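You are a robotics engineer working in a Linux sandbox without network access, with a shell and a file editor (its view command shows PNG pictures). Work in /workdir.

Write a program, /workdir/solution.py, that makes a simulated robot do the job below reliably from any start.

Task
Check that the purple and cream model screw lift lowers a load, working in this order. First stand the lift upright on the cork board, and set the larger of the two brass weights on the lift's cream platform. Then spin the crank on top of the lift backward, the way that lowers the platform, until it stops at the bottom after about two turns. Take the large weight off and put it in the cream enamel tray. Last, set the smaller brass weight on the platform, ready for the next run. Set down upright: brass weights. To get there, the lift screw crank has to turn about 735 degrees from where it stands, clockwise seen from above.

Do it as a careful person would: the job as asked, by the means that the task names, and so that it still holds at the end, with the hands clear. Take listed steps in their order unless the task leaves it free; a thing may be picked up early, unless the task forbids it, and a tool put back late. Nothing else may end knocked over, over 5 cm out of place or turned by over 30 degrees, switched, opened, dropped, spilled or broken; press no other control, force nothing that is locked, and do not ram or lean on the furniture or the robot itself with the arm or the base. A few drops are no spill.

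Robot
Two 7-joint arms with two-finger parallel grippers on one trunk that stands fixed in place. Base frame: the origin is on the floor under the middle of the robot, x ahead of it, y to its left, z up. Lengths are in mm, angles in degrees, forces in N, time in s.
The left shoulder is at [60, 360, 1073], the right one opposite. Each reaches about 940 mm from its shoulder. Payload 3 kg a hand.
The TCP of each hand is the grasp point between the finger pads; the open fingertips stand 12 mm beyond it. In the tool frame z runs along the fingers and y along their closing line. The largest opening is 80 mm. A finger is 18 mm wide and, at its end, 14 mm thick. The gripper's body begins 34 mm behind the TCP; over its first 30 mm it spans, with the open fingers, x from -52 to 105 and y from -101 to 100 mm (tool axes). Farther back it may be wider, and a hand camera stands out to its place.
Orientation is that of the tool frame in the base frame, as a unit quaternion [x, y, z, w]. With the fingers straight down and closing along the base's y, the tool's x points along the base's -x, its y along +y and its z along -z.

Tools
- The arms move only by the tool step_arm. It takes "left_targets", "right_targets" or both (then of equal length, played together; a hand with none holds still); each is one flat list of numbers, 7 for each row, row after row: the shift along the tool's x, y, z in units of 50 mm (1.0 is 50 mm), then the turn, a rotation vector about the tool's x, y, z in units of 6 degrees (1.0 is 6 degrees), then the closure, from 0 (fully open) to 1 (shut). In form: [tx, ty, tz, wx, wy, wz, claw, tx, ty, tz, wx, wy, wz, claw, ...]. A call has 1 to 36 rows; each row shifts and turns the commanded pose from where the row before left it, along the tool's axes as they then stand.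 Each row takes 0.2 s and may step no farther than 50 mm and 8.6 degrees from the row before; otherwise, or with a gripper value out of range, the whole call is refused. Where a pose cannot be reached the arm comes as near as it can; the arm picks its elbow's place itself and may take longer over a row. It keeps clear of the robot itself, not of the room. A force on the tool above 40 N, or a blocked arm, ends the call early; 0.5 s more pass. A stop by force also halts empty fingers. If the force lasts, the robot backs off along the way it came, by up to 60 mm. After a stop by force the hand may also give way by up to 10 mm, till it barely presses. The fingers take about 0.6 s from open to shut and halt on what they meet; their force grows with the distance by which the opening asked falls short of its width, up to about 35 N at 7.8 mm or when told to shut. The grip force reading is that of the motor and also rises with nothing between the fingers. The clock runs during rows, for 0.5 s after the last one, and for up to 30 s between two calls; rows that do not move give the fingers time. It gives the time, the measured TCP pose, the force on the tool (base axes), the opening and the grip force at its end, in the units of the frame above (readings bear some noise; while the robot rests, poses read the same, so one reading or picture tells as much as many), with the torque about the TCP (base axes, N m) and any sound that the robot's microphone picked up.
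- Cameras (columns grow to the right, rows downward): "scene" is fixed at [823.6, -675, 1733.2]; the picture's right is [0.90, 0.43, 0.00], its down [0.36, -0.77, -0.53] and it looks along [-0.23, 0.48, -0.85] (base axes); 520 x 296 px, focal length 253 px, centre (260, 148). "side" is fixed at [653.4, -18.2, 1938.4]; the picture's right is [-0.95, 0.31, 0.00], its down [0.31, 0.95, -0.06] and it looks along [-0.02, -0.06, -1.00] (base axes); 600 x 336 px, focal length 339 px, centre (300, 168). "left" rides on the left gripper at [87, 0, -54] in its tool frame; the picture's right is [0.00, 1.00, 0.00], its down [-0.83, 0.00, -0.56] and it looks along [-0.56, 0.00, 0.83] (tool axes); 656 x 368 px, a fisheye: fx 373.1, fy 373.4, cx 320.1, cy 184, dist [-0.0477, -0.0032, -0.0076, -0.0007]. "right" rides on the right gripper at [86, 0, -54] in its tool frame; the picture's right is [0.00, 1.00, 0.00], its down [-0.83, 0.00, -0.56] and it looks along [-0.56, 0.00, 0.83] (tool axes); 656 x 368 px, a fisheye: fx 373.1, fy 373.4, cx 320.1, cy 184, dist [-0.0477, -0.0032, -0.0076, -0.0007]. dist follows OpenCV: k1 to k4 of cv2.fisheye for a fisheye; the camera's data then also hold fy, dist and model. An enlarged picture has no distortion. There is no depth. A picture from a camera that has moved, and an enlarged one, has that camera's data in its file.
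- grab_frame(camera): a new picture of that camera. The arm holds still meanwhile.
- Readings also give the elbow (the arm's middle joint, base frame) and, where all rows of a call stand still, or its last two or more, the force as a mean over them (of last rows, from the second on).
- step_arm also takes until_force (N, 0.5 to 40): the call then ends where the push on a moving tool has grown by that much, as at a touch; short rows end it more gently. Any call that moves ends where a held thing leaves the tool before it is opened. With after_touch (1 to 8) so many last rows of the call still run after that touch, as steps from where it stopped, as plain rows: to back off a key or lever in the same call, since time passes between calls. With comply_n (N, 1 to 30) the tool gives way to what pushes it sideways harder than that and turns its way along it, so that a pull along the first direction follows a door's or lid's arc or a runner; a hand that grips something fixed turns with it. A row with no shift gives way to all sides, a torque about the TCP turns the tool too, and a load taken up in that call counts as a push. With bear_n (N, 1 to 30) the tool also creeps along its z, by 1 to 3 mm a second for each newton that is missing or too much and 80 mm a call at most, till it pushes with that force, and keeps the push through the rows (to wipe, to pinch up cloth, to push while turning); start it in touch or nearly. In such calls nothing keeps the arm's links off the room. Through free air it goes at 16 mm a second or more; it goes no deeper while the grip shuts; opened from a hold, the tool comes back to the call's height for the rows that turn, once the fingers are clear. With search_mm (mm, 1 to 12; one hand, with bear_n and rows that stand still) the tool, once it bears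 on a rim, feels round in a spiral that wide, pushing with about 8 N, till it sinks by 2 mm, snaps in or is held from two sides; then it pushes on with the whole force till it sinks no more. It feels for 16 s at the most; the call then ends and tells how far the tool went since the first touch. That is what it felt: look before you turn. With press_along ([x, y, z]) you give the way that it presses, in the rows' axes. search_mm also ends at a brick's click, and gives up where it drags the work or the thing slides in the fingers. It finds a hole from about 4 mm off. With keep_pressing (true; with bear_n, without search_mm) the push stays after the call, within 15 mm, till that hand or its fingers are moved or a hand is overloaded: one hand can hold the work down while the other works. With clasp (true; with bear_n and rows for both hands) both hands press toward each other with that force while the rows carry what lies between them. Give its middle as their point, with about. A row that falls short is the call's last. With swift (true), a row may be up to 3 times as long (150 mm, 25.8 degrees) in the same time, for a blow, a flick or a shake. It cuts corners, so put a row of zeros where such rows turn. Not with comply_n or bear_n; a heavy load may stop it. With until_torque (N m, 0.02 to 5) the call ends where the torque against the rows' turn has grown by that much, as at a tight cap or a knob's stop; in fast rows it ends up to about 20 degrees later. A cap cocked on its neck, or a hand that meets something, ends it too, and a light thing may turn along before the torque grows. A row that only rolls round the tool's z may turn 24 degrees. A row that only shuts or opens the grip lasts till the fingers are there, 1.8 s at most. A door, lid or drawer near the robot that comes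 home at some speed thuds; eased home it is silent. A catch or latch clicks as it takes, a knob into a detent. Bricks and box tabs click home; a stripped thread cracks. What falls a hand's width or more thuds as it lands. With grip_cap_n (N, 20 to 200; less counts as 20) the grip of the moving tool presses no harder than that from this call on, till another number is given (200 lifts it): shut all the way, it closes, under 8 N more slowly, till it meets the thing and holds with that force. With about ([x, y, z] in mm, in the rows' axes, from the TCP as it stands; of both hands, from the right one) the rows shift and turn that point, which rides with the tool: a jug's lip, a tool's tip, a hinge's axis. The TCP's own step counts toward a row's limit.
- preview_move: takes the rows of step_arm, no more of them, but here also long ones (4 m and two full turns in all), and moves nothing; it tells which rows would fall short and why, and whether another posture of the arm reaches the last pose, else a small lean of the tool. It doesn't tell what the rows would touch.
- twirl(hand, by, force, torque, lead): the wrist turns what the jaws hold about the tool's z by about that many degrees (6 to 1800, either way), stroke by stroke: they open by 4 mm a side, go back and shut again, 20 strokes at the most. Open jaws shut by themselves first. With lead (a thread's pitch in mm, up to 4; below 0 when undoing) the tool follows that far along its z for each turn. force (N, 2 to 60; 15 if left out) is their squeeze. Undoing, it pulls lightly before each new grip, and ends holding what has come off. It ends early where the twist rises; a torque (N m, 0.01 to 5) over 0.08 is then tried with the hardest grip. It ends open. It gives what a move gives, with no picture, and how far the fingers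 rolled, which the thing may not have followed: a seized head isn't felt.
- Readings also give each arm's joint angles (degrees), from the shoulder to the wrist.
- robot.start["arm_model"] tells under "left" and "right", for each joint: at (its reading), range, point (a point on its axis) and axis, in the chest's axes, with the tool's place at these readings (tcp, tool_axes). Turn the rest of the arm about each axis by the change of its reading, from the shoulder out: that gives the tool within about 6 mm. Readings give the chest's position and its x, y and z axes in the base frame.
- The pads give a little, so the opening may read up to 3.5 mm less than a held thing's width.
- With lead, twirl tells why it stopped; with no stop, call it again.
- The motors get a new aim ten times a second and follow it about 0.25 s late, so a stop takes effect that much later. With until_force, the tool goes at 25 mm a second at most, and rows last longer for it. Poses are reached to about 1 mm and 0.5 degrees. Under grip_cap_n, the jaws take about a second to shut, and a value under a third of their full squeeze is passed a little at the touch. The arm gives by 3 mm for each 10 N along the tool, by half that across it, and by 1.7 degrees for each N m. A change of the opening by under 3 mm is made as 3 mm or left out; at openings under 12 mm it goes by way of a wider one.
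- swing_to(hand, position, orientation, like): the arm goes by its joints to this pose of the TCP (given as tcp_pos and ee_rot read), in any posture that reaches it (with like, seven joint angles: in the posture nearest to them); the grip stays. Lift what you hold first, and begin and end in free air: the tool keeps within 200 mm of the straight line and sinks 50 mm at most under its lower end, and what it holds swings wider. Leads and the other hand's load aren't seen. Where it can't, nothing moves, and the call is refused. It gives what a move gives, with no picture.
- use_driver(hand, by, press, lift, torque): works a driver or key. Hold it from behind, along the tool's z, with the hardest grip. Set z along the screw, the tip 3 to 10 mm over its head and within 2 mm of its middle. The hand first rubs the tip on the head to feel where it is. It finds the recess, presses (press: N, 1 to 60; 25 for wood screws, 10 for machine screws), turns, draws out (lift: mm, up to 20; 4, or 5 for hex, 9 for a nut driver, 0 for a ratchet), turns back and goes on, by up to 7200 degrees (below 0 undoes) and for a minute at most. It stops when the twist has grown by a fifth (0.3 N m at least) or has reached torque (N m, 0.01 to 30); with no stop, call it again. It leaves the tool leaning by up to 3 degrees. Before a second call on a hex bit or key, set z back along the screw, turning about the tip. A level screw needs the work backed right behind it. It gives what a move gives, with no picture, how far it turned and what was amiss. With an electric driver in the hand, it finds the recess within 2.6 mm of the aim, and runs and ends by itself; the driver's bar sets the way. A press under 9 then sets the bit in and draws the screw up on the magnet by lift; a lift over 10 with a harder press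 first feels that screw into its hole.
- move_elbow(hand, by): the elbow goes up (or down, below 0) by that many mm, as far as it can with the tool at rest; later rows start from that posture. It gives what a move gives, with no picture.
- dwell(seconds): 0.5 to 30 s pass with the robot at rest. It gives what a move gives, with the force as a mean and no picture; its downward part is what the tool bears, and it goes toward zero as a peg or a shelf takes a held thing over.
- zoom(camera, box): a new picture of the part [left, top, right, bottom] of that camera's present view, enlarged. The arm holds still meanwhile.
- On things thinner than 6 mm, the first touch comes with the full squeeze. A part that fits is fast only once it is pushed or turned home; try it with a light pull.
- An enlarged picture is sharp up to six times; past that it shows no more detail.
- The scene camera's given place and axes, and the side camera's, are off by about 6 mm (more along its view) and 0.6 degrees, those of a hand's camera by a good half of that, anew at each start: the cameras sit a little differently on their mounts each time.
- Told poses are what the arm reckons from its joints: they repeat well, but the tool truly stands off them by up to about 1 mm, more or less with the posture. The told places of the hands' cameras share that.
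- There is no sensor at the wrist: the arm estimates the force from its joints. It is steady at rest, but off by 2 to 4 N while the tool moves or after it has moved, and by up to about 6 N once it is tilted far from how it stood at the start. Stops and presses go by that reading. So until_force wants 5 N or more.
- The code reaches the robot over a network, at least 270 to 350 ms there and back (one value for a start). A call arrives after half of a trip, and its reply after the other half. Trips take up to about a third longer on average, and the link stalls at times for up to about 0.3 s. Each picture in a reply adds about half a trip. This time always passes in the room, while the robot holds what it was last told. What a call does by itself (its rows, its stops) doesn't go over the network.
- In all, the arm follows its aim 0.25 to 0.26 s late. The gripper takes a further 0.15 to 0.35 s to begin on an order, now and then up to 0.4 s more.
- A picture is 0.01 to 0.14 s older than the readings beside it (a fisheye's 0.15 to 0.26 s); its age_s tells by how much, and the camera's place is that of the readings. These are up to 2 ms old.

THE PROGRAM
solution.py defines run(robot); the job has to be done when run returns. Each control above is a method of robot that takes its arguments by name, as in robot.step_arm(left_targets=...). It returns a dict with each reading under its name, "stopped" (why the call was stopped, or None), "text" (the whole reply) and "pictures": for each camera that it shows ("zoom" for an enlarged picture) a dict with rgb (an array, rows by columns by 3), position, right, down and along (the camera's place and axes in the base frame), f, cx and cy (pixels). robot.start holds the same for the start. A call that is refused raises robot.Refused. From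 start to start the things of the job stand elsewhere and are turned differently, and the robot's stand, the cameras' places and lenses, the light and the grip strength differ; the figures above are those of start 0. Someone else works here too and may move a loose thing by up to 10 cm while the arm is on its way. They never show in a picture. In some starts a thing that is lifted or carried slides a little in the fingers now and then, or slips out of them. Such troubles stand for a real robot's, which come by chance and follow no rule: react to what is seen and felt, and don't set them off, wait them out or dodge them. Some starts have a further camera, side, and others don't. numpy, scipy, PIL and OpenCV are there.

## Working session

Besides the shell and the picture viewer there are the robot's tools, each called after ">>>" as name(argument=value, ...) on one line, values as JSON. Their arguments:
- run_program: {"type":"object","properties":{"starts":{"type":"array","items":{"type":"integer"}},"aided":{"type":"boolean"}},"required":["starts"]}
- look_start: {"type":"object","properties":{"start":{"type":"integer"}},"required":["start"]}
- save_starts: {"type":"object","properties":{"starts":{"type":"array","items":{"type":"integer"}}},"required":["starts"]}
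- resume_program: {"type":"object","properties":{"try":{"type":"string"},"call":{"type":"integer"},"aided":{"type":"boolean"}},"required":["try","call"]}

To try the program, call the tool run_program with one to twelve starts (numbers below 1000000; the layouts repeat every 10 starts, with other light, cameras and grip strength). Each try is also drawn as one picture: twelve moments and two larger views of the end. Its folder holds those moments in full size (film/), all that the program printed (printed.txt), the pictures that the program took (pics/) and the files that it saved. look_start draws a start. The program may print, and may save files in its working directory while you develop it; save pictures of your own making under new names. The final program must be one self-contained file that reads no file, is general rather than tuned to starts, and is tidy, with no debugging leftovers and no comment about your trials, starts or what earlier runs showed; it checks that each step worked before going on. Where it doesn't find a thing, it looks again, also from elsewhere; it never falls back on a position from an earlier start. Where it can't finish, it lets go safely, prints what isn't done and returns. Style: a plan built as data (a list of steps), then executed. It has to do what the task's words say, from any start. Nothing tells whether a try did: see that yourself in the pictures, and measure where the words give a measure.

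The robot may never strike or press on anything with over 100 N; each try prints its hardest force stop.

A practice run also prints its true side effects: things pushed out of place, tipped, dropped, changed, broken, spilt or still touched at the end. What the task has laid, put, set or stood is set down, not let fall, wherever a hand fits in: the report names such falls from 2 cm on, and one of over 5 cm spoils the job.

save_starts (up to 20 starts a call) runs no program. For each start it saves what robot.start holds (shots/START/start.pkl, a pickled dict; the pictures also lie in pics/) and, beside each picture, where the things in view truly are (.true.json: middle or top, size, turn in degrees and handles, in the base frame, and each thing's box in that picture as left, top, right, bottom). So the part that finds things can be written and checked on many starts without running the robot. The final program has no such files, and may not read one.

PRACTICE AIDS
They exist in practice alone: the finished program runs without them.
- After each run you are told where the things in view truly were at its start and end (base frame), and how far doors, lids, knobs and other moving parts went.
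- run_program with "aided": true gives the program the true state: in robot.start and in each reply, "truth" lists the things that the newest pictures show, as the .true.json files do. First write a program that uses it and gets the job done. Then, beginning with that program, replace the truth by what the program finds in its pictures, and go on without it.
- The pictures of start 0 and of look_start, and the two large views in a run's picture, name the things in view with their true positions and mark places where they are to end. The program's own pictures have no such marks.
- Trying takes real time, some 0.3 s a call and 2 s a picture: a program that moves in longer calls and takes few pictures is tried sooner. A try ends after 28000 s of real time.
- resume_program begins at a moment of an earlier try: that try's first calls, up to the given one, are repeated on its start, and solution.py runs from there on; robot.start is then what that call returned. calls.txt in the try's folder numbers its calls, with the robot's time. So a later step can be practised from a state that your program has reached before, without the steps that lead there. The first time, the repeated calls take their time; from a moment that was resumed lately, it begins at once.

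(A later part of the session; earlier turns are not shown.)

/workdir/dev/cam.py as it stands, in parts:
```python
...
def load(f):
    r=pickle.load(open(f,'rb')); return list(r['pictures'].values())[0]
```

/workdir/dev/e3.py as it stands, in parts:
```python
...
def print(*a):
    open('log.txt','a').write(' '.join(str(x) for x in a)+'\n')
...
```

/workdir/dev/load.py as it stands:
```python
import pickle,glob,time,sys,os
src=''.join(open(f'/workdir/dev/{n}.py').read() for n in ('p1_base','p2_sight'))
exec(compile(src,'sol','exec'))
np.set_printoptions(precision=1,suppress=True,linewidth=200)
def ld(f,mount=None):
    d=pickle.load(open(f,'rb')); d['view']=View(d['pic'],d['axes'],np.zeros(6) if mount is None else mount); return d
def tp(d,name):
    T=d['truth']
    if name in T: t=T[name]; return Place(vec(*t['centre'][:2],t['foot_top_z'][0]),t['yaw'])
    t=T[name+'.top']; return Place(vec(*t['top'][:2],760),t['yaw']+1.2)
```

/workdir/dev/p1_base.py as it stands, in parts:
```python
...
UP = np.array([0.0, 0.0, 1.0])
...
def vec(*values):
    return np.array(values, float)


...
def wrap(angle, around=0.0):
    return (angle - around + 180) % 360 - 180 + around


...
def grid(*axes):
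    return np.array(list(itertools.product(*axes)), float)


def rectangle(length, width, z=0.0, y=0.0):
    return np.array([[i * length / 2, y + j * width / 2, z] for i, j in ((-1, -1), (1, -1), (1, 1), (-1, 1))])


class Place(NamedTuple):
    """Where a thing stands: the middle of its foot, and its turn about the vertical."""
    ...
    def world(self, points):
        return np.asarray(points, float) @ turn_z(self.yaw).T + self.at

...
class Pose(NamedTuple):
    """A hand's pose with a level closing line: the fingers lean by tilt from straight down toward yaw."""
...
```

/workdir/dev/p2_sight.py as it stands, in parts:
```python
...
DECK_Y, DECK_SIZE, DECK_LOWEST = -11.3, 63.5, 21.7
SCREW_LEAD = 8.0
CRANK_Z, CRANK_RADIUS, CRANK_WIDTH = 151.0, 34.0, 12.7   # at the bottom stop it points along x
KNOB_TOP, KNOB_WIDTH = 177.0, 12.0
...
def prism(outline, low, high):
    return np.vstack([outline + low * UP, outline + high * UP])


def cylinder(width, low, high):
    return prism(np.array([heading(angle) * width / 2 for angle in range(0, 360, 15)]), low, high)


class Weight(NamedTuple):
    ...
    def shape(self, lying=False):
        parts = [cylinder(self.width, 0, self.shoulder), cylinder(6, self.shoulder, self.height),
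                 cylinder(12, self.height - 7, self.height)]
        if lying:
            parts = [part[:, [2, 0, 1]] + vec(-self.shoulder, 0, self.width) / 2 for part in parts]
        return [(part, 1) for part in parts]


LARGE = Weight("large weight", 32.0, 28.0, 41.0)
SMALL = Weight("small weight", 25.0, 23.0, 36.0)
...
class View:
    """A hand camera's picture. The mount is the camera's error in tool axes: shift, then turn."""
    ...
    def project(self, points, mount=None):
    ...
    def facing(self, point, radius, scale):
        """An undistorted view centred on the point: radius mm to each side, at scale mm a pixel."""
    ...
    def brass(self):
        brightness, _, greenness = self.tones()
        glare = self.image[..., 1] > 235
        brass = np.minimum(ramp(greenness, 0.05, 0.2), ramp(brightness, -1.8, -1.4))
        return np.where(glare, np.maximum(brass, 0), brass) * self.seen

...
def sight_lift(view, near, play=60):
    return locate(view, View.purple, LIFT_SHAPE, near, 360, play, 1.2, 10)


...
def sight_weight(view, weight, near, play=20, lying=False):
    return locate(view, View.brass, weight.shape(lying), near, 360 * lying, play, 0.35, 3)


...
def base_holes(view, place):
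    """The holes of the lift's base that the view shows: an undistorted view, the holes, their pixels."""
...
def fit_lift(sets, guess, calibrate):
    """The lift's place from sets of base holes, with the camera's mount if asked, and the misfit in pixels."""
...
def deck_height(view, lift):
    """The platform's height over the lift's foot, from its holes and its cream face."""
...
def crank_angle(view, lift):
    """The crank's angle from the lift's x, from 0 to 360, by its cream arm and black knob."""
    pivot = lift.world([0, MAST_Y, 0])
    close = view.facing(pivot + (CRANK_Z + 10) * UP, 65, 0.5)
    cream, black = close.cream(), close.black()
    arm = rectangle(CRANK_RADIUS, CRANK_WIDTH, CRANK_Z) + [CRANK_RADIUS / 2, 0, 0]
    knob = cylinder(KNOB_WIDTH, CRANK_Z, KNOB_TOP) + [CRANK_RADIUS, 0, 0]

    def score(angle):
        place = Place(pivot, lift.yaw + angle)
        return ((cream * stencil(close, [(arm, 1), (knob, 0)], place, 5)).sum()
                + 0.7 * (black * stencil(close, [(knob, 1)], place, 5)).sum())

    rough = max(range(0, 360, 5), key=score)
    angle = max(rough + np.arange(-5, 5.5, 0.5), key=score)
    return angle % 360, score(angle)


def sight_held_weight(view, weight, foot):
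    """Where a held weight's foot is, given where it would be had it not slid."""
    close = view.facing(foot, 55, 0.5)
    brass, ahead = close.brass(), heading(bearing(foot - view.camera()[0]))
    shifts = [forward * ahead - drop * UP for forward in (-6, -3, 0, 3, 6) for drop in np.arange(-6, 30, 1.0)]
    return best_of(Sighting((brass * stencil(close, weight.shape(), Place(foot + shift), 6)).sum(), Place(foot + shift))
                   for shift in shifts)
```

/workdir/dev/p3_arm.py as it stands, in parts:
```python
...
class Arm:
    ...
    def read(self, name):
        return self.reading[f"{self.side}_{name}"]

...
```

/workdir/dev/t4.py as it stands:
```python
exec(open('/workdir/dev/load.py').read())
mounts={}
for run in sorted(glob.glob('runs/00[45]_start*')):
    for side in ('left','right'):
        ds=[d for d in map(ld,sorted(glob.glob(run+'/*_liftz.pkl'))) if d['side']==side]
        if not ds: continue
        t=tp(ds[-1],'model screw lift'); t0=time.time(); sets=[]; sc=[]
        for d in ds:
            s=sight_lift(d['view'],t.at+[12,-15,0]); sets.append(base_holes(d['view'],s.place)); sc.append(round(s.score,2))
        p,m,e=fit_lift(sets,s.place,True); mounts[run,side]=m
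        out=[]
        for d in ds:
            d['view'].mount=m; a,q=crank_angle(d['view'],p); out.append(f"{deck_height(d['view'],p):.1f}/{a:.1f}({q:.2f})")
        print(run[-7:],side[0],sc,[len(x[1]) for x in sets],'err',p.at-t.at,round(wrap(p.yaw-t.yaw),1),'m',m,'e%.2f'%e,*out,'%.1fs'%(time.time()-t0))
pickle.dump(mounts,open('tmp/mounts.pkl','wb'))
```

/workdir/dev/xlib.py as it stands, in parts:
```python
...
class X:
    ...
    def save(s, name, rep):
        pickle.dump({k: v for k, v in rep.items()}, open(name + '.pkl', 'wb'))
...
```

View /workdir/tmp/a.png

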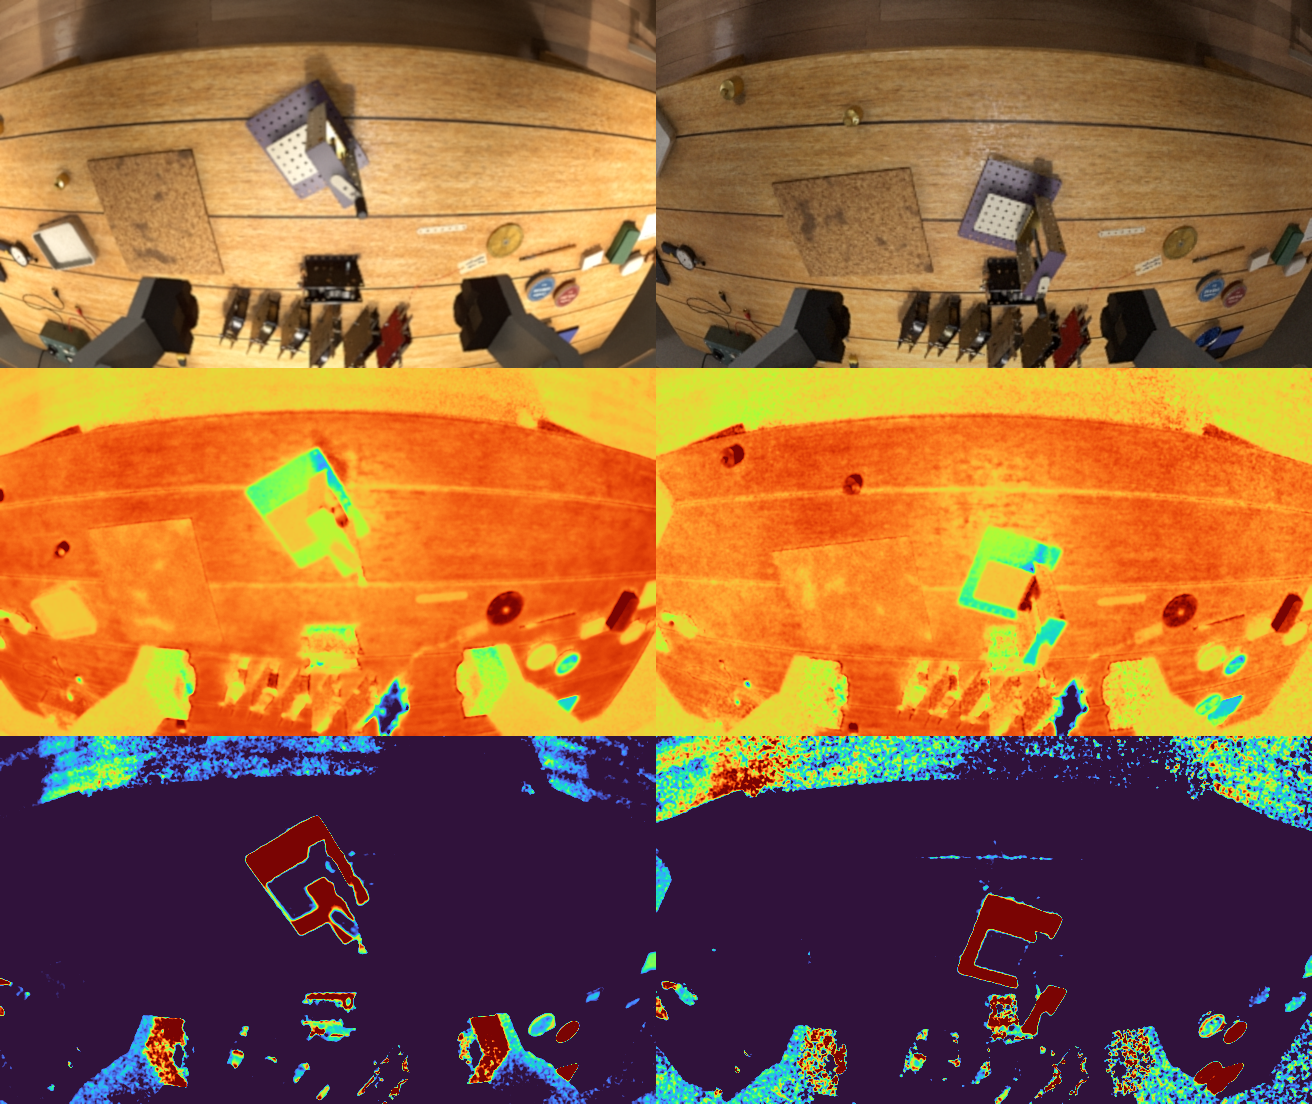

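```bash
cd /workdir && python dev/t4.py >/dev/null; cat > dev/t10.py <<'E'
exec(open('/workdir/dev/load.py').read())
from PIL import Image
mounts=pickle.load(open('tmp/mounts.pkl','rb'))
def draw(im,c,pts,col):
    cv2.polylines(im,[cv2.convexHull((c.project(pts)*8).round().astype(np.int32))],True,col,1,cv2.LINE_AA,3)
rows=[]
for run in ('runs/005_start1','runs/005_start7'):
    ims=[]
    for f in sorted(glob.glob(run+'/*_liftz.pkl'))[3:]+sorted(glob.glob(run+'/*_loadedz.pkl')):
        d=ld(f,mounts[run,'right']); v=d['view']; t=tp(d,'model screw lift'); s=sight_lift(v,t.at); p,_,e=fit_lift([base_holes(v,s.place)],s.place,False)
        cr=d['truth']['lift screw crank']; print(cr,p.at-t.at)
        p=Place(vec(*p.at[:2],768),p.yaw) if 0 else p
        piv=p.world([0,MAST_Y,0]); c=v.facing(piv+160*UP,50,.25); im=c.image.astype(np.uint8).copy()
        pl=Place(piv,p.yaw+cr['now'])
        draw(im,c,pl.world(rectangle(CRANK_RADIUS, CRANK_WIDTH, CRANK_Z) + [CRANK_RADIUS / 2, 0, 0]),(0,255,0))
        draw(im,c,pl.world(cylinder(KNOB_WIDTH, CRANK_Z, KNOB_TOP) + [CRANK_RADIUS, 0, 0]),(255,0,0))
        draw(im,c,p.world(rectangle(2 * MAST_HALF_WIDTH, MAST_DEPTH, MAST_TOP, MAST_Y)),(0,255,255))
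        ims.append(im)
    rows.append(np.hstack(ims))
Image.fromarray(np.vstack(rows)).save('tmp/a.png')
E
python dev/t10.py | cut -c1-420 | head -3
```

```text
{'name': 'lift screw crank', 'centre': [818.0, -54.0, 886.0], 'handles': [[836.0, -62.0, 933.0]], 'moves': 'turns', 'axis': [0.0, 0.0, 1.0], 'pivot': [805.0, -48.0, 917.0], 'now': 734.9, 'shut_open': [0.0, 2160.0]} [ 1.  -0.2 -1.4]
{'name': 'lift screw crank', 'centre': [818.0, -54.0, 886.0], 'handles': [[836.0, -62.0, 933.0]], 'moves': 'turns', 'axis': [0.0, 0.0, 1.0], 'pivot': [805.0, -48.0, 917.0], 'now': 734.9, 'shut_open': [0.0, 2160.0]} [ 0.9 -0.2 -1.3]
{'name': 'lift screw crank', 'centre': [818.0, -54.0, 886.0], 'handles': [[836.0, -62.0, 933.0]], 'moves': 'turns', 'axis': [0.0, 0.0, 1.0], 'pivot': [805.0, -48.0, 917.0], 'now': 734.9, 'shut_open': [0.0, 2160.0]} [ 1.2 -0.5 -1.7]Traceback (most recent call last):
  File "/workdir/dev/t10.py", line 20, in <module>
    Image.fromarray(np.vstack(rows)).save('tmp/a.png')
                    ~~~~~~~~~^^^^^^
    return _nx.concatenate(arrs, 0, dtype=dtype, casting=casting)
           ~~~~~~~~~~~~~~~^^^^^^^^^^^^^^^^^^^^^^^^^^^^^^^^^^^^^^^
ValueError: all the input array dimensions except for the concatenation axis must match exactly, but along dimension 1, the array at index 0 has size 1604 and the array at index 1 has size 1203
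```

View /workdir/tmp/a.png

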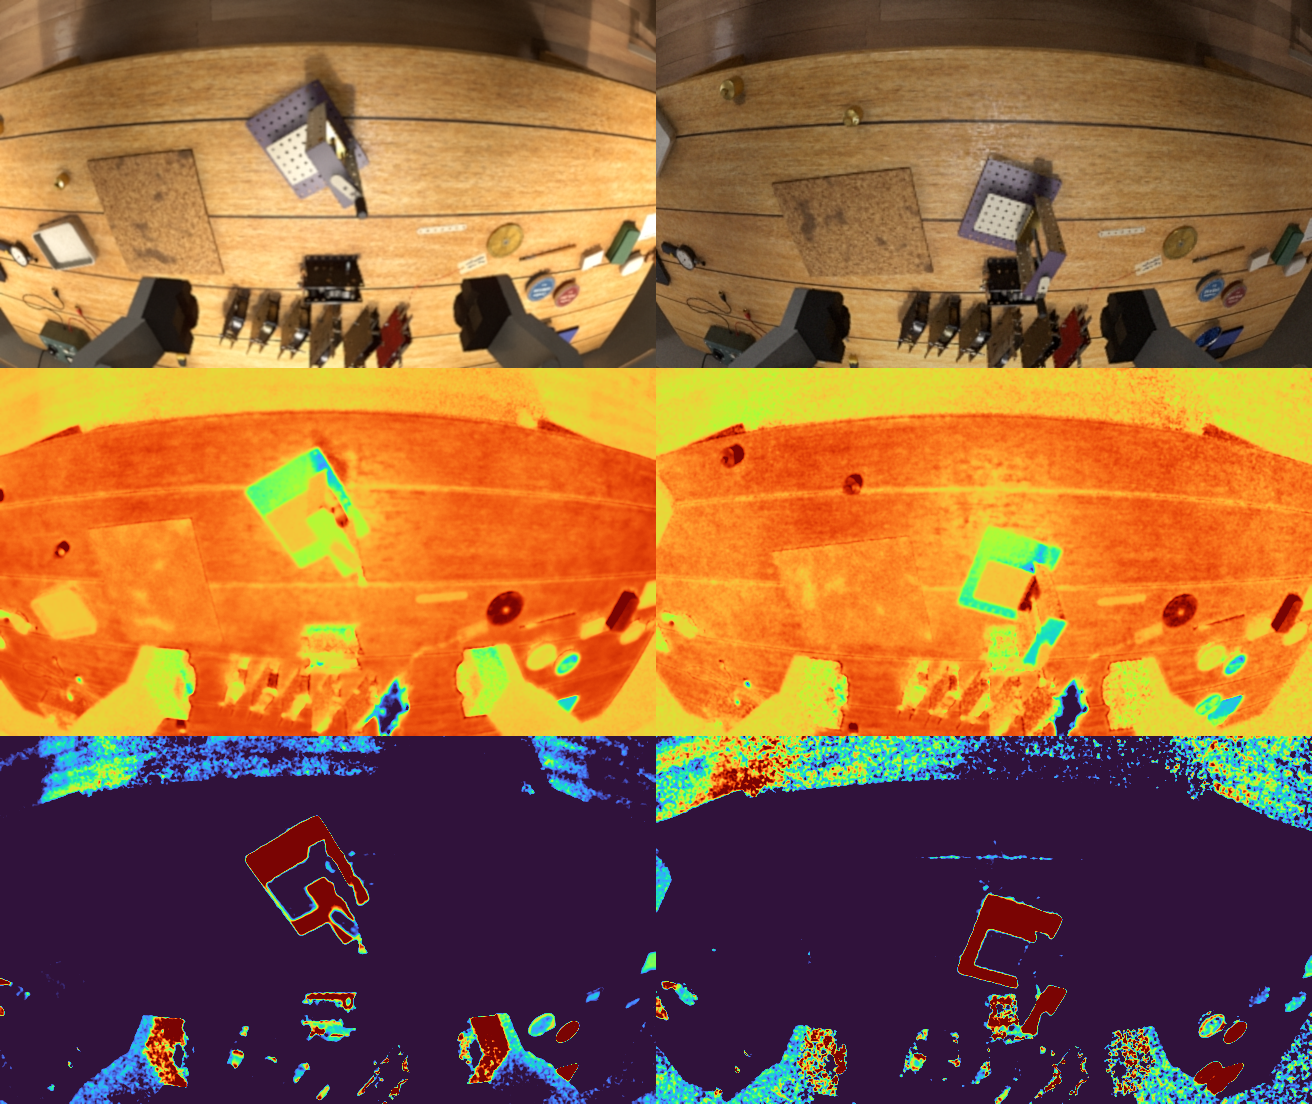

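```bash
cd /workdir && sed -i "s#'runs/005_start7'#'runs/005_start3'#" dev/t10.py && python dev/t10.py >/dev/null && cp tmp/a.png tmp/b.png
```

```text
(no output)
```

View /workdir/tmp/b.png

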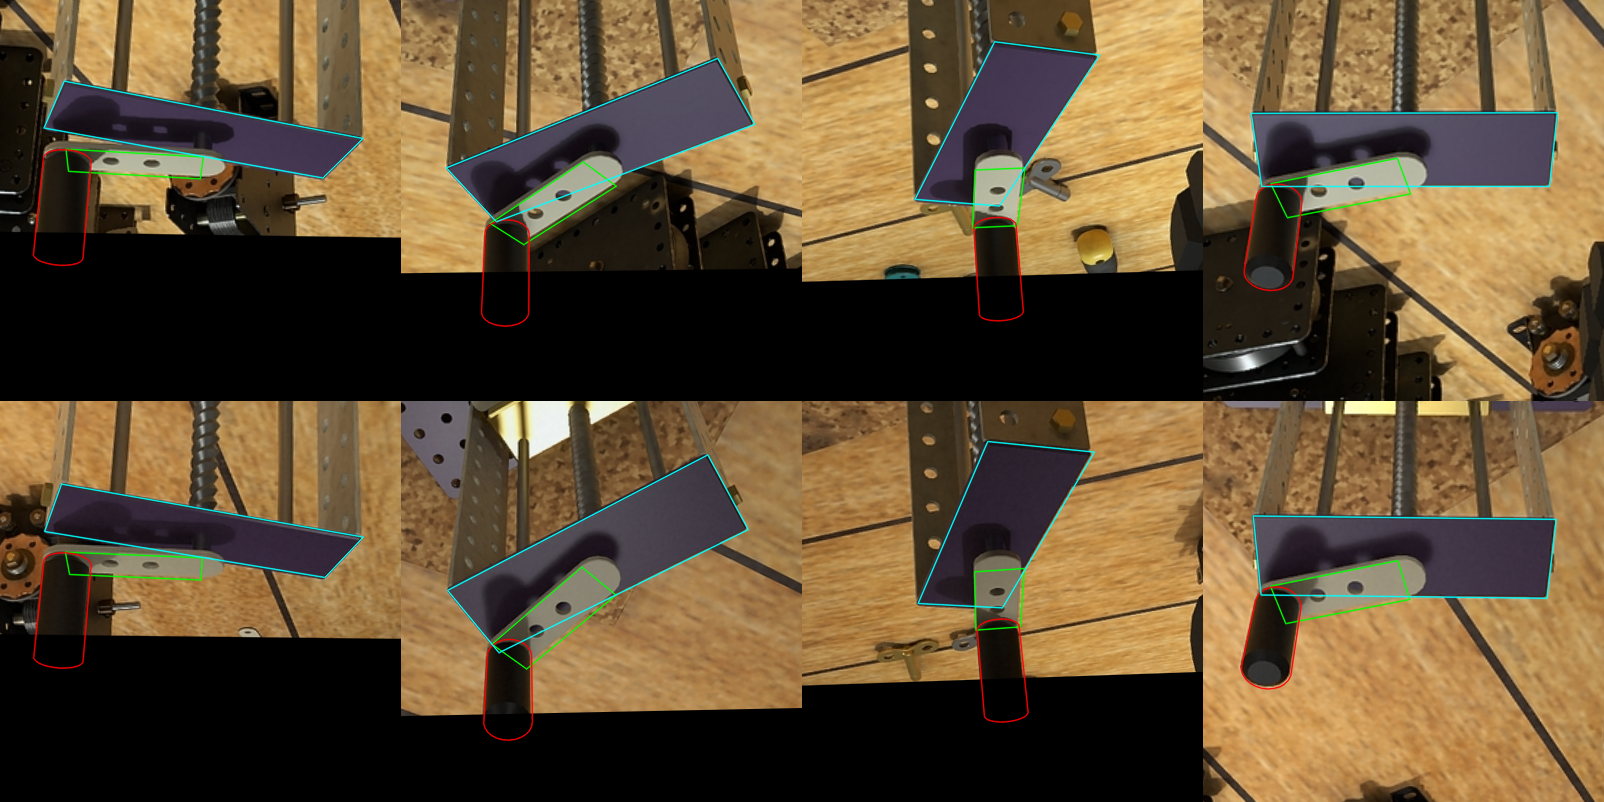

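```bash
cd /workdir && python - <<'E'
s=open('dev/p2_sight.py').read()
s=s.replace("arm = rectangle(CRANK_RADIUS, CRANK_WIDTH, CRANK_Z) + [CRANK_RADIUS / 2, 0, 0]","arm = prism(rectangle(CRANK_RADIUS, CRANK_WIDTH), CRANK_Z - 2, CRANK_Z) + [CRANK_RADIUS / 2, 0, 0]")
s=s.replace("CRANK_WIDTH = 151.0,","CRANK_WIDTH = 150.5,")
open('dev/p2_sight.py','w').write(s)
E
cat > dev/t11.py <<'E'
exec(open('/workdir/dev/load.py').read())
mounts=pickle.load(open('tmp/mounts.pkl','rb'))
for run in sorted(glob.glob('runs/00[45]_start*')):
    if (run,'right') not in mounts: continue
    o=[]
    for f in sorted(glob.glob(run+'/*_loadedz.pkl')+glob.glob(run+'/*_crankedz.pkl')+glob.glob(run+'/*_donez.pkl')):
        d=ld(f,mounts[run,'right']); v=d['view']; t=tp(d,'model screw lift'); s=sight_lift(v,t.at); hs=base_holes(v,s.place); p,_,e=fit_lift([hs],s.place,False)
        now=d['truth']['lift screw crank']['now']; a,q=crank_angle(v,p); h=deck_height(v,p)
        w=[sight_weight(v,k,p.world([0,DECK_Y,21.7+now/45])) for k in (LARGE,SMALL)]
        k='small' if 'done' in f else 'large'; tw=tp(d,k+' brass weight')
        print(run[-7:],f"{s.score:.2f} n{len(hs[1])} e{e:.2f}",p.at-t.at,f"now {now:.0f} err {wrap(a-now):.1f} ({q:.2f}) deck err {h-21.7-now/45:.1f} W {w[0].score:.2f}/{w[1].score:.2f}",w[k=='small'].place.at-tw.at)
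E
python dev/t11.py
```

```text
_start2 0.94 n59 e0.21 [-0.6 -0.7 -1.4] now 735 err 1.9 (0.81) deck err 0.4 W 0.68/0.49 [-2.  -1.9 -1.4]
_start2 0.95 n59 e0.19 [-1.  -0.5 -1.1] now 429 err 2.2 (0.99) deck err -0.5 W 0.63/0.49 [-2.2 -2.2 -0.9]
_start2 0.94 n54 e0.19 [-0.8  0.3 -0.8] now 131 err -0.6 (1.04) deck err -0.4 W 0.67/0.49 [-2.5 -1.  -0.2]
_start2 0.91 n56 e0.34 [-1.3 -0.2 -1. ] now 0 err 1.5 (0.93) deck err 1.0 W 0.69/0.48 [-1.8 -2.1 -0.3]
_start1 0.92 n59 e0.22 [ 0.7 -0.1 -1.2] now 735 err 1.2 (0.74) deck err 0.7 W 0.68/0.43 [ 0.4 -0.4 -1.2]
_start1 0.93 n54 e0.24 [ 0.1 -1.  -1.1] now 381 err 1.6 (0.77) deck err 1.0 W 0.66/0.40 [ 0.8 -0.7 -0.9]
_start1 0.93 n54 e0.20 [ 0.6 -0.4 -0.8] now 22 err 0.6 (0.69) deck err 0.5 W 0.68/0.40 [ 1.  -0.4 -0.6]
_start1 0.89 n54 e0.24 [ 0.4 -0.5 -0.9] now 0 err 0.5 (0.81) deck err 0.8 W 0.66/0.37 [ 0.9 -1.  -0.2]
_start1 0.88 n54 e0.21 [ 0.4 -0.4 -0.9] now 0 err 1.0 (0.82) deck err 1.0 W 0.40/0.64 [ 1.1 -0.7 -0.2]
_start3 0.91 n54 e0.15 [ 0.2  0.  -1.3] now 734 err 0.0 (1.05) deck err 1.7 W 0.76/0.48 [-0.1 -0.5 -1.2]
_start3 0.93 n53 e0.22 [ 0.7 -0.4 -1.1] now 400 err 0.1 (1.02) deck err 3.1 W 0.77/0.51 [ 0.  -1.1 -0.6]
_start3 0.94 n56 e0.18 [ 0.4  0.2 -1. ] now 42 err 0.3 (1.04) deck err 1.1 W 0.70/0.48 [ 1.  -0.2 -0.4]
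_start3 0.89 n56 e0.22 [-0.   0.1 -0.9] now 0 err 0.5 (1.09) deck err 1.0 W 0.73/0.48 [ 0.  -0.1 -0.2]
_start3 0.90 n57 e0.23 [ 0.3  0.3 -0.6] now -0 err 0.0 (1.07) deck err 3.0 W 0.43/0.71 [ 0.8 -0.9  0.1]
_start4 0.93 n59 e0.29 [ 0.7 -1.9 -0.3] now 734 err 2.3 (0.87) deck err -0.6 W 0.70/0.52 [-0.7 -2.2 -0.2]
_start4 0.95 n60 e0.39 [ 0.8 -0.8 -0.1] now 388 err 2.5 (0.85) deck err 1.1 W 0.73/0.52 [-0.6 -2.2  0.2]
_start4 0.94 n54 e0.19 [ 0.2 -1.6 -0. ] now 40 err 2.0 (0.83) deck err -1.9 W 0.70/0.51 [-0.3 -1.7  0.6]
_start4 0.91 n55 e0.25 [ 0.2 -1.1 -0.3] now 0 err 2.0 (0.84) deck err 1.0 W 0.71/0.50 [-0.3 -1.5  0.4]
_start4 0.91 n55 e0.25 [ 0.3 -0.7 -0.3] now 0 err 2.0 (0.85) deck err 0.0 W 0.45/0.72 [ 0.6 -0.2  0.4]
_start6 0.92 n60 e0.30 [ 1.3 -0.9 -1.1] now 735 err -0.3 (0.93) deck err 0.7 W 0.72/0.47 [ 0.6 -1.3 -1.1]
_start6 0.94 n56 e0.25 [ 1.9 -0.5 -1. ] now 389 err 0.9 (0.88) deck err 0.4 W 0.68/0.46 [ 0.6 -0.2 -0.7]
_start6 0.95 n55 e0.20 [ 1.3 -0.4 -0.8] now 45 err 2.1 (0.88) deck err -0.0 W 0.71/0.44 [ 1.   0.2 -0.1]
_start6 0.89 n56 e0.23 [ 1.7  0.  -0.9] now 0 err 0.0 (1.09) deck err 2.0 W 0.72/0.45 [ 0.1 -0.3 -0.2]
_start6 0.90 n55 e0.19 [ 1.9 -0.1 -1. ] now 0 err -0.5 (1.13) deck err 1.0 W 0.40/0.65 [ 2.6 -0.2 -0.3]
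_start9 0.94 n60 e0.24 [-0.3  0.6 -0.5] now 735 err 1.0 (1.28) deck err 0.7 W 0.28/0.39 [79.5 80.1 42.5]
```

```bash
cd /workdir && cat > dev/t12.py <<'E'
exec(open('/workdir/dev/load.py').read())
from PIL import Image
mounts=pickle.load(open('tmp/mounts.pkl','rb'))
def draw(im,c,pts,col):
    cv2.polylines(im,[cv2.convexHull((c.project(pts)*8).round().astype(np.int32))],True,col,1,cv2.LINE_AA,3)
ims=[]
for f in ['1/s024_weightfarz','1/s045_weightfarz','1/s025_weightnear','1/s046_weightnear','1/s030_loadedz']:
    run='runs/005_start'+f.split('/')[0]; d=ld('runs/005_start'+f+'.pkl',mounts[run,'right']); v=d['view']
    w,k=(SMALL,'small') if f[3:6] in('045','046') else (LARGE,'large'); t=tp(d,k+' brass weight'); s=sight_weight(v,w,t.at-UP); print(s.score,s.place.at-t.at)
    c=v.facing(t.at+20*UP,40,.25); im=c.image.astype(np.uint8).copy()
    for part,_ in w.shape(): draw(im,c,s.place.world(part),(0,0,255))
    ims.append(np.vstack([im,cv2.cvtColor(((c.brass()+.5)*255).astype(np.uint8),cv2.COLOR_GRAY2RGB)]))
top=np.hstack(ims); ims=[]
for f in ['1/s026_held','9/s026_held','1/s014_liftheld','1/s025_weightnear']:
    run='runs/005_start'+f.split('/')[0]; d=pickle.load(open('runs/005_start'+f+'.pkl','rb')); v=View(d['pic'],d['axes'],mounts[run,d['side']]); im=v.image.astype(np.uint8).copy()
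    o=d['opening']/2; P=Pose(*d['pose'])
    for sg in (-1,1):
        pts=np.vstack([grid([-10,10],[o,o+15],[13]),grid([-12,12],[o,o+28],[-34])])*[1,sg,1]
        draw(im,v,pts@d['axes'].T+P.at,(0,255,0))
    if 'held' in f and 'lift' not in f:
        s=sight_held_weight(v,LARGE,P.at-20*UP); print(s,P.at-20*UP,tp(d,'large brass weight'))
        for part,_ in LARGE.shape(): draw(im,v,s.place.world(part),(0,0,255))
    ims.append(im)
bot=np.vstack([np.hstack(ims[:2]),np.hstack(ims[2:])]); bot=np.pad(bot,((0,0),(0,top.shape[1]-bot.shape[1]),(0,0)))
Image.fromarray(np.vstack([top,bot])).save('tmp/a.png')
E
python dev/t12.py
```

```text
0.7561322450637817 [-1.3  0.1 -1. ]
0.8906041979789734 [-0.3 -0.8 -1. ]
0.8242554068565369 [-2.4 -1.1 -1. ]
0.836030900478363 [-1.4 -2.  -1. ]
0.6807718276977539 [ 0.5 -0.5 -1. ]
Sighting(score=np.float32(0.7247619), place=Place(at=array([ 608.6, -415. ,  776.8]), yaw=0.0)) [ 602.7 -414.2  779.8] Place(at=array([ 603., -413.,  781.]), yaw=102.0)
Sighting(score=np.float32(0.7738406), place=Place(at=array([ 607.9, -285. ,  761.9]), yaw=0.0)) [ 607.9 -285.   779.9] Place(at=array([ 608., -285.,  764.]), yaw=-20.0)
```

View /workdir/tmp/a.png

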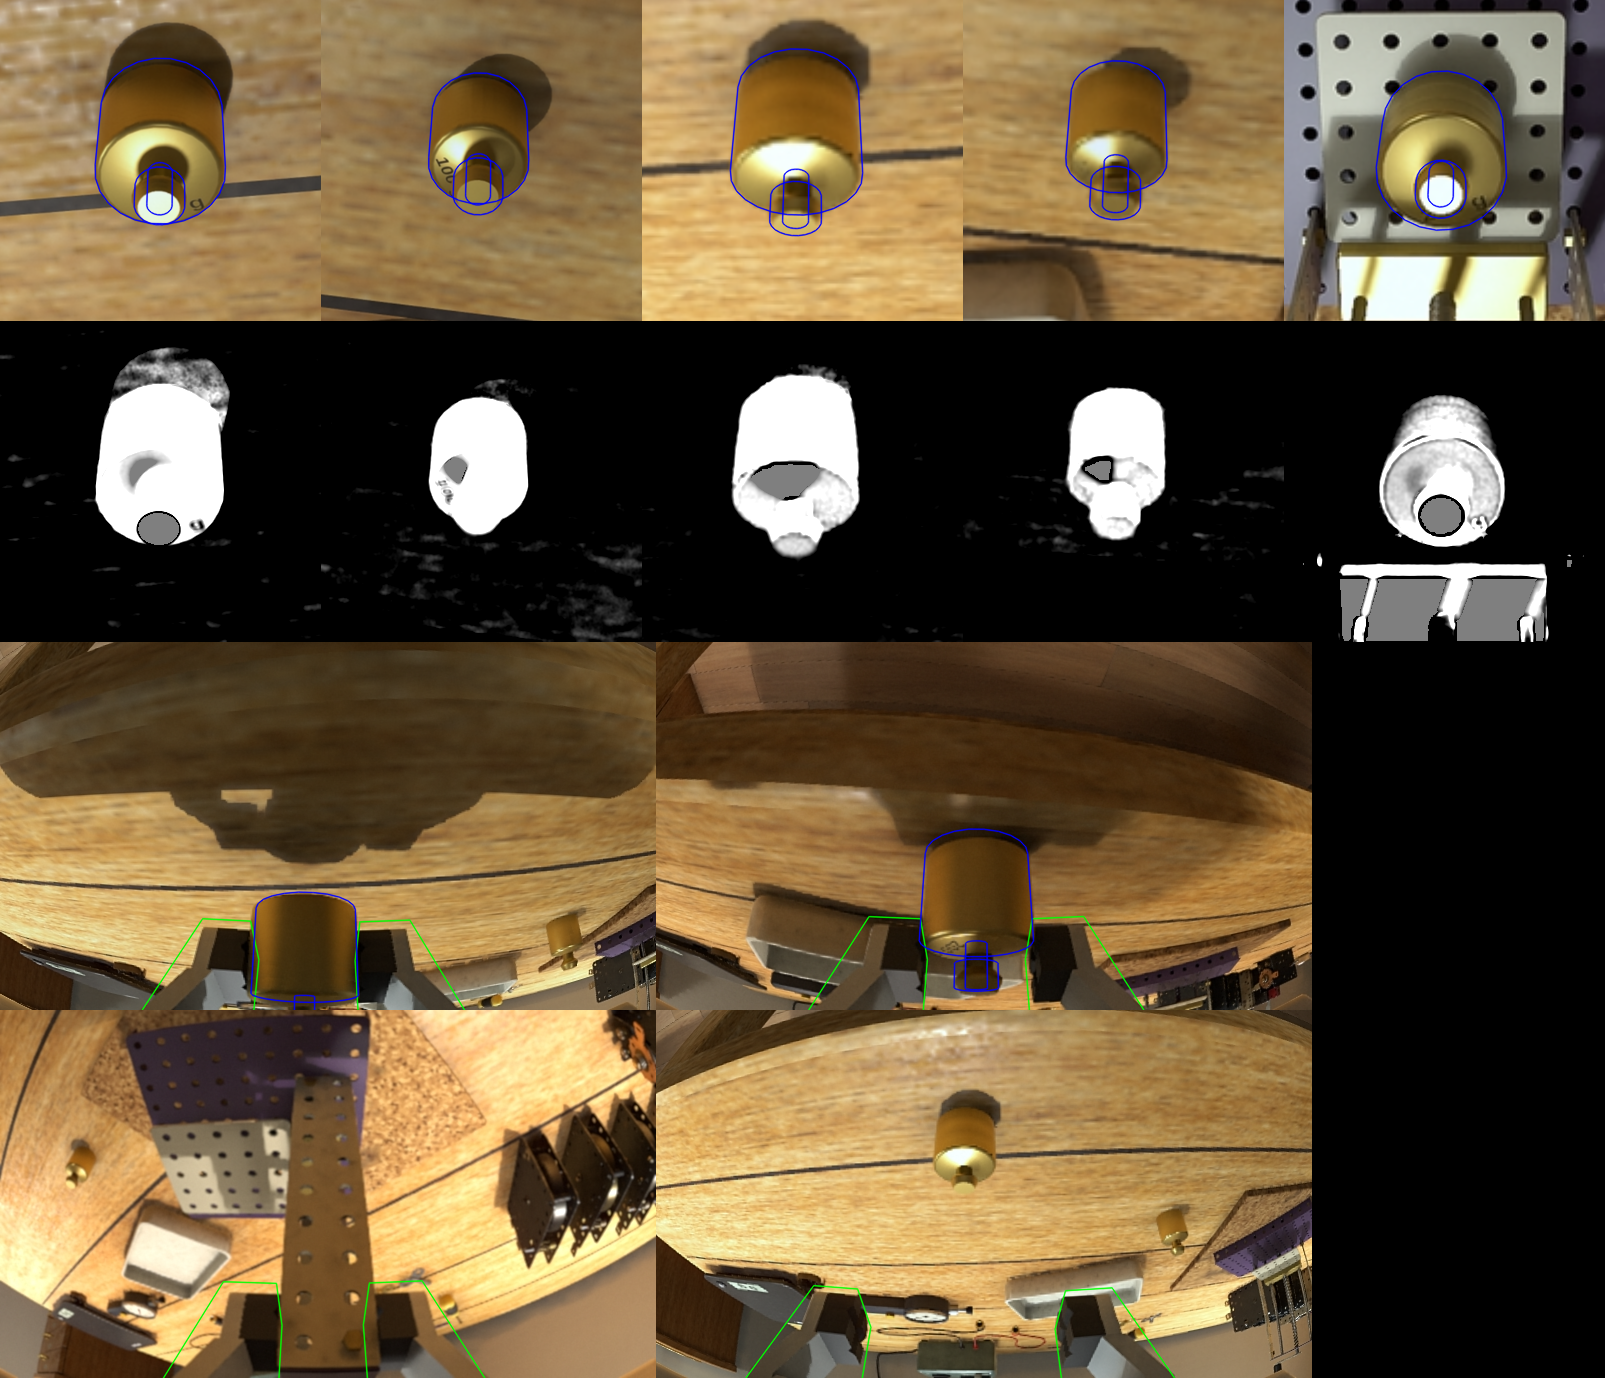

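```bash
cd /workdir && cat > dev/t13.py <<'E'
exec(open('/workdir/dev/load.py').read())
from PIL import Image
import json
mounts=pickle.load(open('tmp/mounts.pkl','rb'))
def draw(im,c,pts,col):
    cv2.polylines(im,[cv2.convexHull((c.project(pts)*8).round().astype(np.int32))],True,col,1,cv2.LINE_AA,3)
ims=[]
for n in (1,3,6,4,8,9):
    run=f'runs/005_start{n}'
    a=pickle.load(open(run+'/s014_liftheld.pkl','rb')); d=ld(run+'/s015_watch.pkl',mounts[run,'right']); P=Pose(*a['pose'])
    W=lambda p: p@a['axes'].T+P.at
    c=d['view'].facing(W(vec(20,0,-50)),150,.6); im=c.image.astype(np.uint8).copy()
    draw(im,c,W(grid([-20,20],[-100,100],[-34,-64])),(0,255,0))
    draw(im,c,W(grid([-52,-28],[-25,25],[-41,-78])),(255,0,0))
    draw(im,c,W(np.array([[x,y,z] for x,z in ((96,-46),(110,-66),(76,-60),(90,-80)) for y in (-35,35)])),(0,128,255))
    ims.append(im)
Image.fromarray(np.vstack([np.hstack(ims[:3]),np.hstack(ims[3:])])).save('tmp/a.png')
E
python dev/t13.py
```

```text
(no output)
```

View /workdir/tmp/a.png

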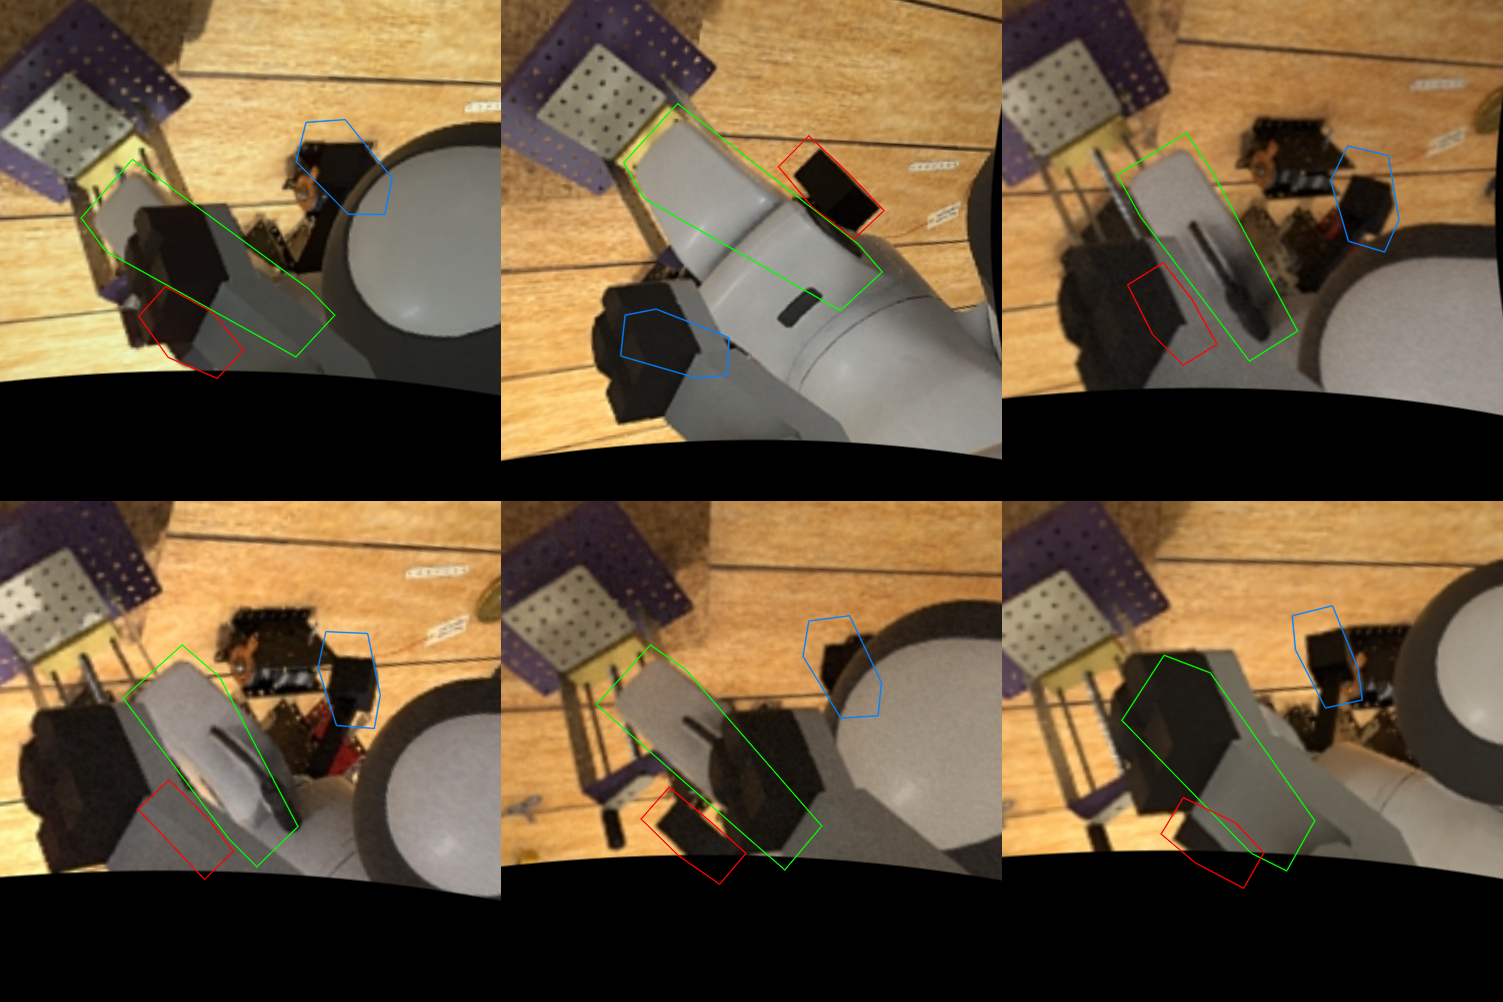

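```bash
cd /workdir && cat > dev/t14.py <<'E'
exec(open('/workdir/dev/load.py').read())
mounts=pickle.load(open('tmp/mounts.pkl','rb'))
for n in (1,4):
    run=f'runs/005_start{n}'; o=[]
    for f in sorted(glob.glob(run+'/s0*.pkl')):
        d=ld(f)
        if d['side']=='right' and int(f.split('/s')[-1][:3])%2==1: o.append(f"{d['tag']}{(np.exp(d['view'].wood)-8).round().astype(int)}")
    print(*o)
for run in sorted(glob.glob('runs/005_start*')):
    if (run,'right') not in mounts: continue
    wood=ld(run+'/s001_survey.pkl')['view'].wood; o=[]
    for f in sorted(glob.glob(run+'/*_weightfarz.pkl')+glob.glob(run+'/*_tray.pkl')):
        d=ld(f,mounts[run,'right']); v=d['view']; v.wood=wood
        k,w=('small',SMALL) if int(f.split('/s')[-1][:3])>43 else ('large',LARGE); t=tp(d,k+' brass weight')
        a=sight_weight(v,w,t.at); b=sight_weight(v,w,t.at,lying=True); c=sight_weight(v,LARGE if w is SMALL else SMALL,t.at)
        o.append(f"{k[0]}{t.at[2]:.0f} {a.score:.2f}/{b.score:.2f}/{c.score:.2f}{(a.place.at-t.at)[:2]}")
    print(run[-7:],*o)
for f in ('s028_placed','s029_loaded','s030_loadedz'):
    d=ld('runs/005_start9/'+f+'.pkl',mounts['runs/005_start9','right']); t=d['truth']['large brass weight']; at=vec(*t['centre'][:2],768)
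    print(t['centre'],t['yaw'],t['tilt'],sight_weight(d['view'],LARGE,at),sight_weight(d['view'],LARGE,at,lying=True))
E
python dev/t14.py
```

```text
survey[182 146  90] surveyz[148 118  75] watch[197 159  98] watch[192 155  94] lift[183 147  86] lift[216 174 104] lift[195 156  94] weightfar[180 144  87] weightnear[203 161  96] held[175 139  81] loaded[183 147  86] cranked[201 161  95] cranked[190 152  90] cranked[204 164  96] weightfar[199 160  95] weightnear[185 148  86] held[212 167  99] tray[228 184 113] weightfarz[146 115  71] held[112  86  49] placed[180 145  84] donez[167 134  79]
survey[195 146  90] surveyz[175 131  78] watch[186 139  86] watch[187 140  86] lift[203 152  89] lift[196 147  87] lift[195 145  87] weightfar[146 106  63] weightnear[148 107  62] held[185 137  77] loaded[195 147  87] cranked[212 159  95] cranked[196 147  87] cranked[205 154  92] weightfar[190 142  84] weightnear[196 146  84] held[167 122  73] tray[183 136  82] weightfarz[151 113  70] held[133  96  54] placed[215 161  92] donez[197 147  88]
_start1 l760 0.77/0.76/0.40[-2.1  0.6] l789 0.64/0.60/0.46[-0.4 -2. ] l764 0.53/0.50/0.41[-3.1  0.6] s760 0.87/0.80/0.56[-1.2 -0.9]
start10 l760 0.83/0.79/0.43[-3.   0.7]
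_start3 l760 0.81/0.77/0.42[-1.7 -0. ] l789 0.66/0.61/0.45[-1.6 -0.6] l764 0.72/0.68/0.44[-2.9 -1.3] s760 0.85/0.76/0.54[-0.8 -0.4]
_start4 l760 0.77/0.72/0.36[ 0.5 -1.3] l789 0.65/0.60/0.46[-0.1 -1.4] l764 0.71/0.67/0.52[-1.  -1.3] s760 0.80/0.78/0.66[ 1.  -0.6]
_start6 l760 0.82/0.77/0.42[-0.8 -0.4] l789 0.64/0.60/0.49[-1.4 -1.1] l764 0.64/0.60/0.55[-2.3 -0.9] s760 0.86/0.80/0.57[-0.5 -1. ]
_start7 l760 0.83/0.77/0.41[-2.2 -0. ]
_start8 l760 0.83/0.83/0.43[-1.6  1.5]
_start9 l760 0.84/0.79/0.44[-1.4  0.5]
[795.0, -74.0, 784.0] -52.0 90 Sighting(score=0.7127940654754639, place=Place(at=array([798.8, -70.3, 768. ]), yaw=0.0)) Sighting(score=0.7591889500617981, place=Place(at=array([801.1, -68.4, 768. ]), yaw=np.float64(-141.5)))
[795.0, -74.0, 784.0] -52.0 90 Sighting(score=0.6995071768760681, place=Place(at=array([800.1, -69.4, 768. ]), yaw=0.0)) Sighting(score=0.7766985297203064, place=Place(at=array([800.5, -69.5, 768. ]), yaw=np.float64(-141.0)))
[795.0, -74.0, 784.0] -52.0 90 Sighting(score=0.7274017333984375, place=Place(at=array([800.4, -68.7, 768. ]), yaw=0.0)) Sighting(score=0.864030659198761, place=Place(at=array([800.1, -68.9, 768. ]), yaw=np.float64(-141.0)))
```

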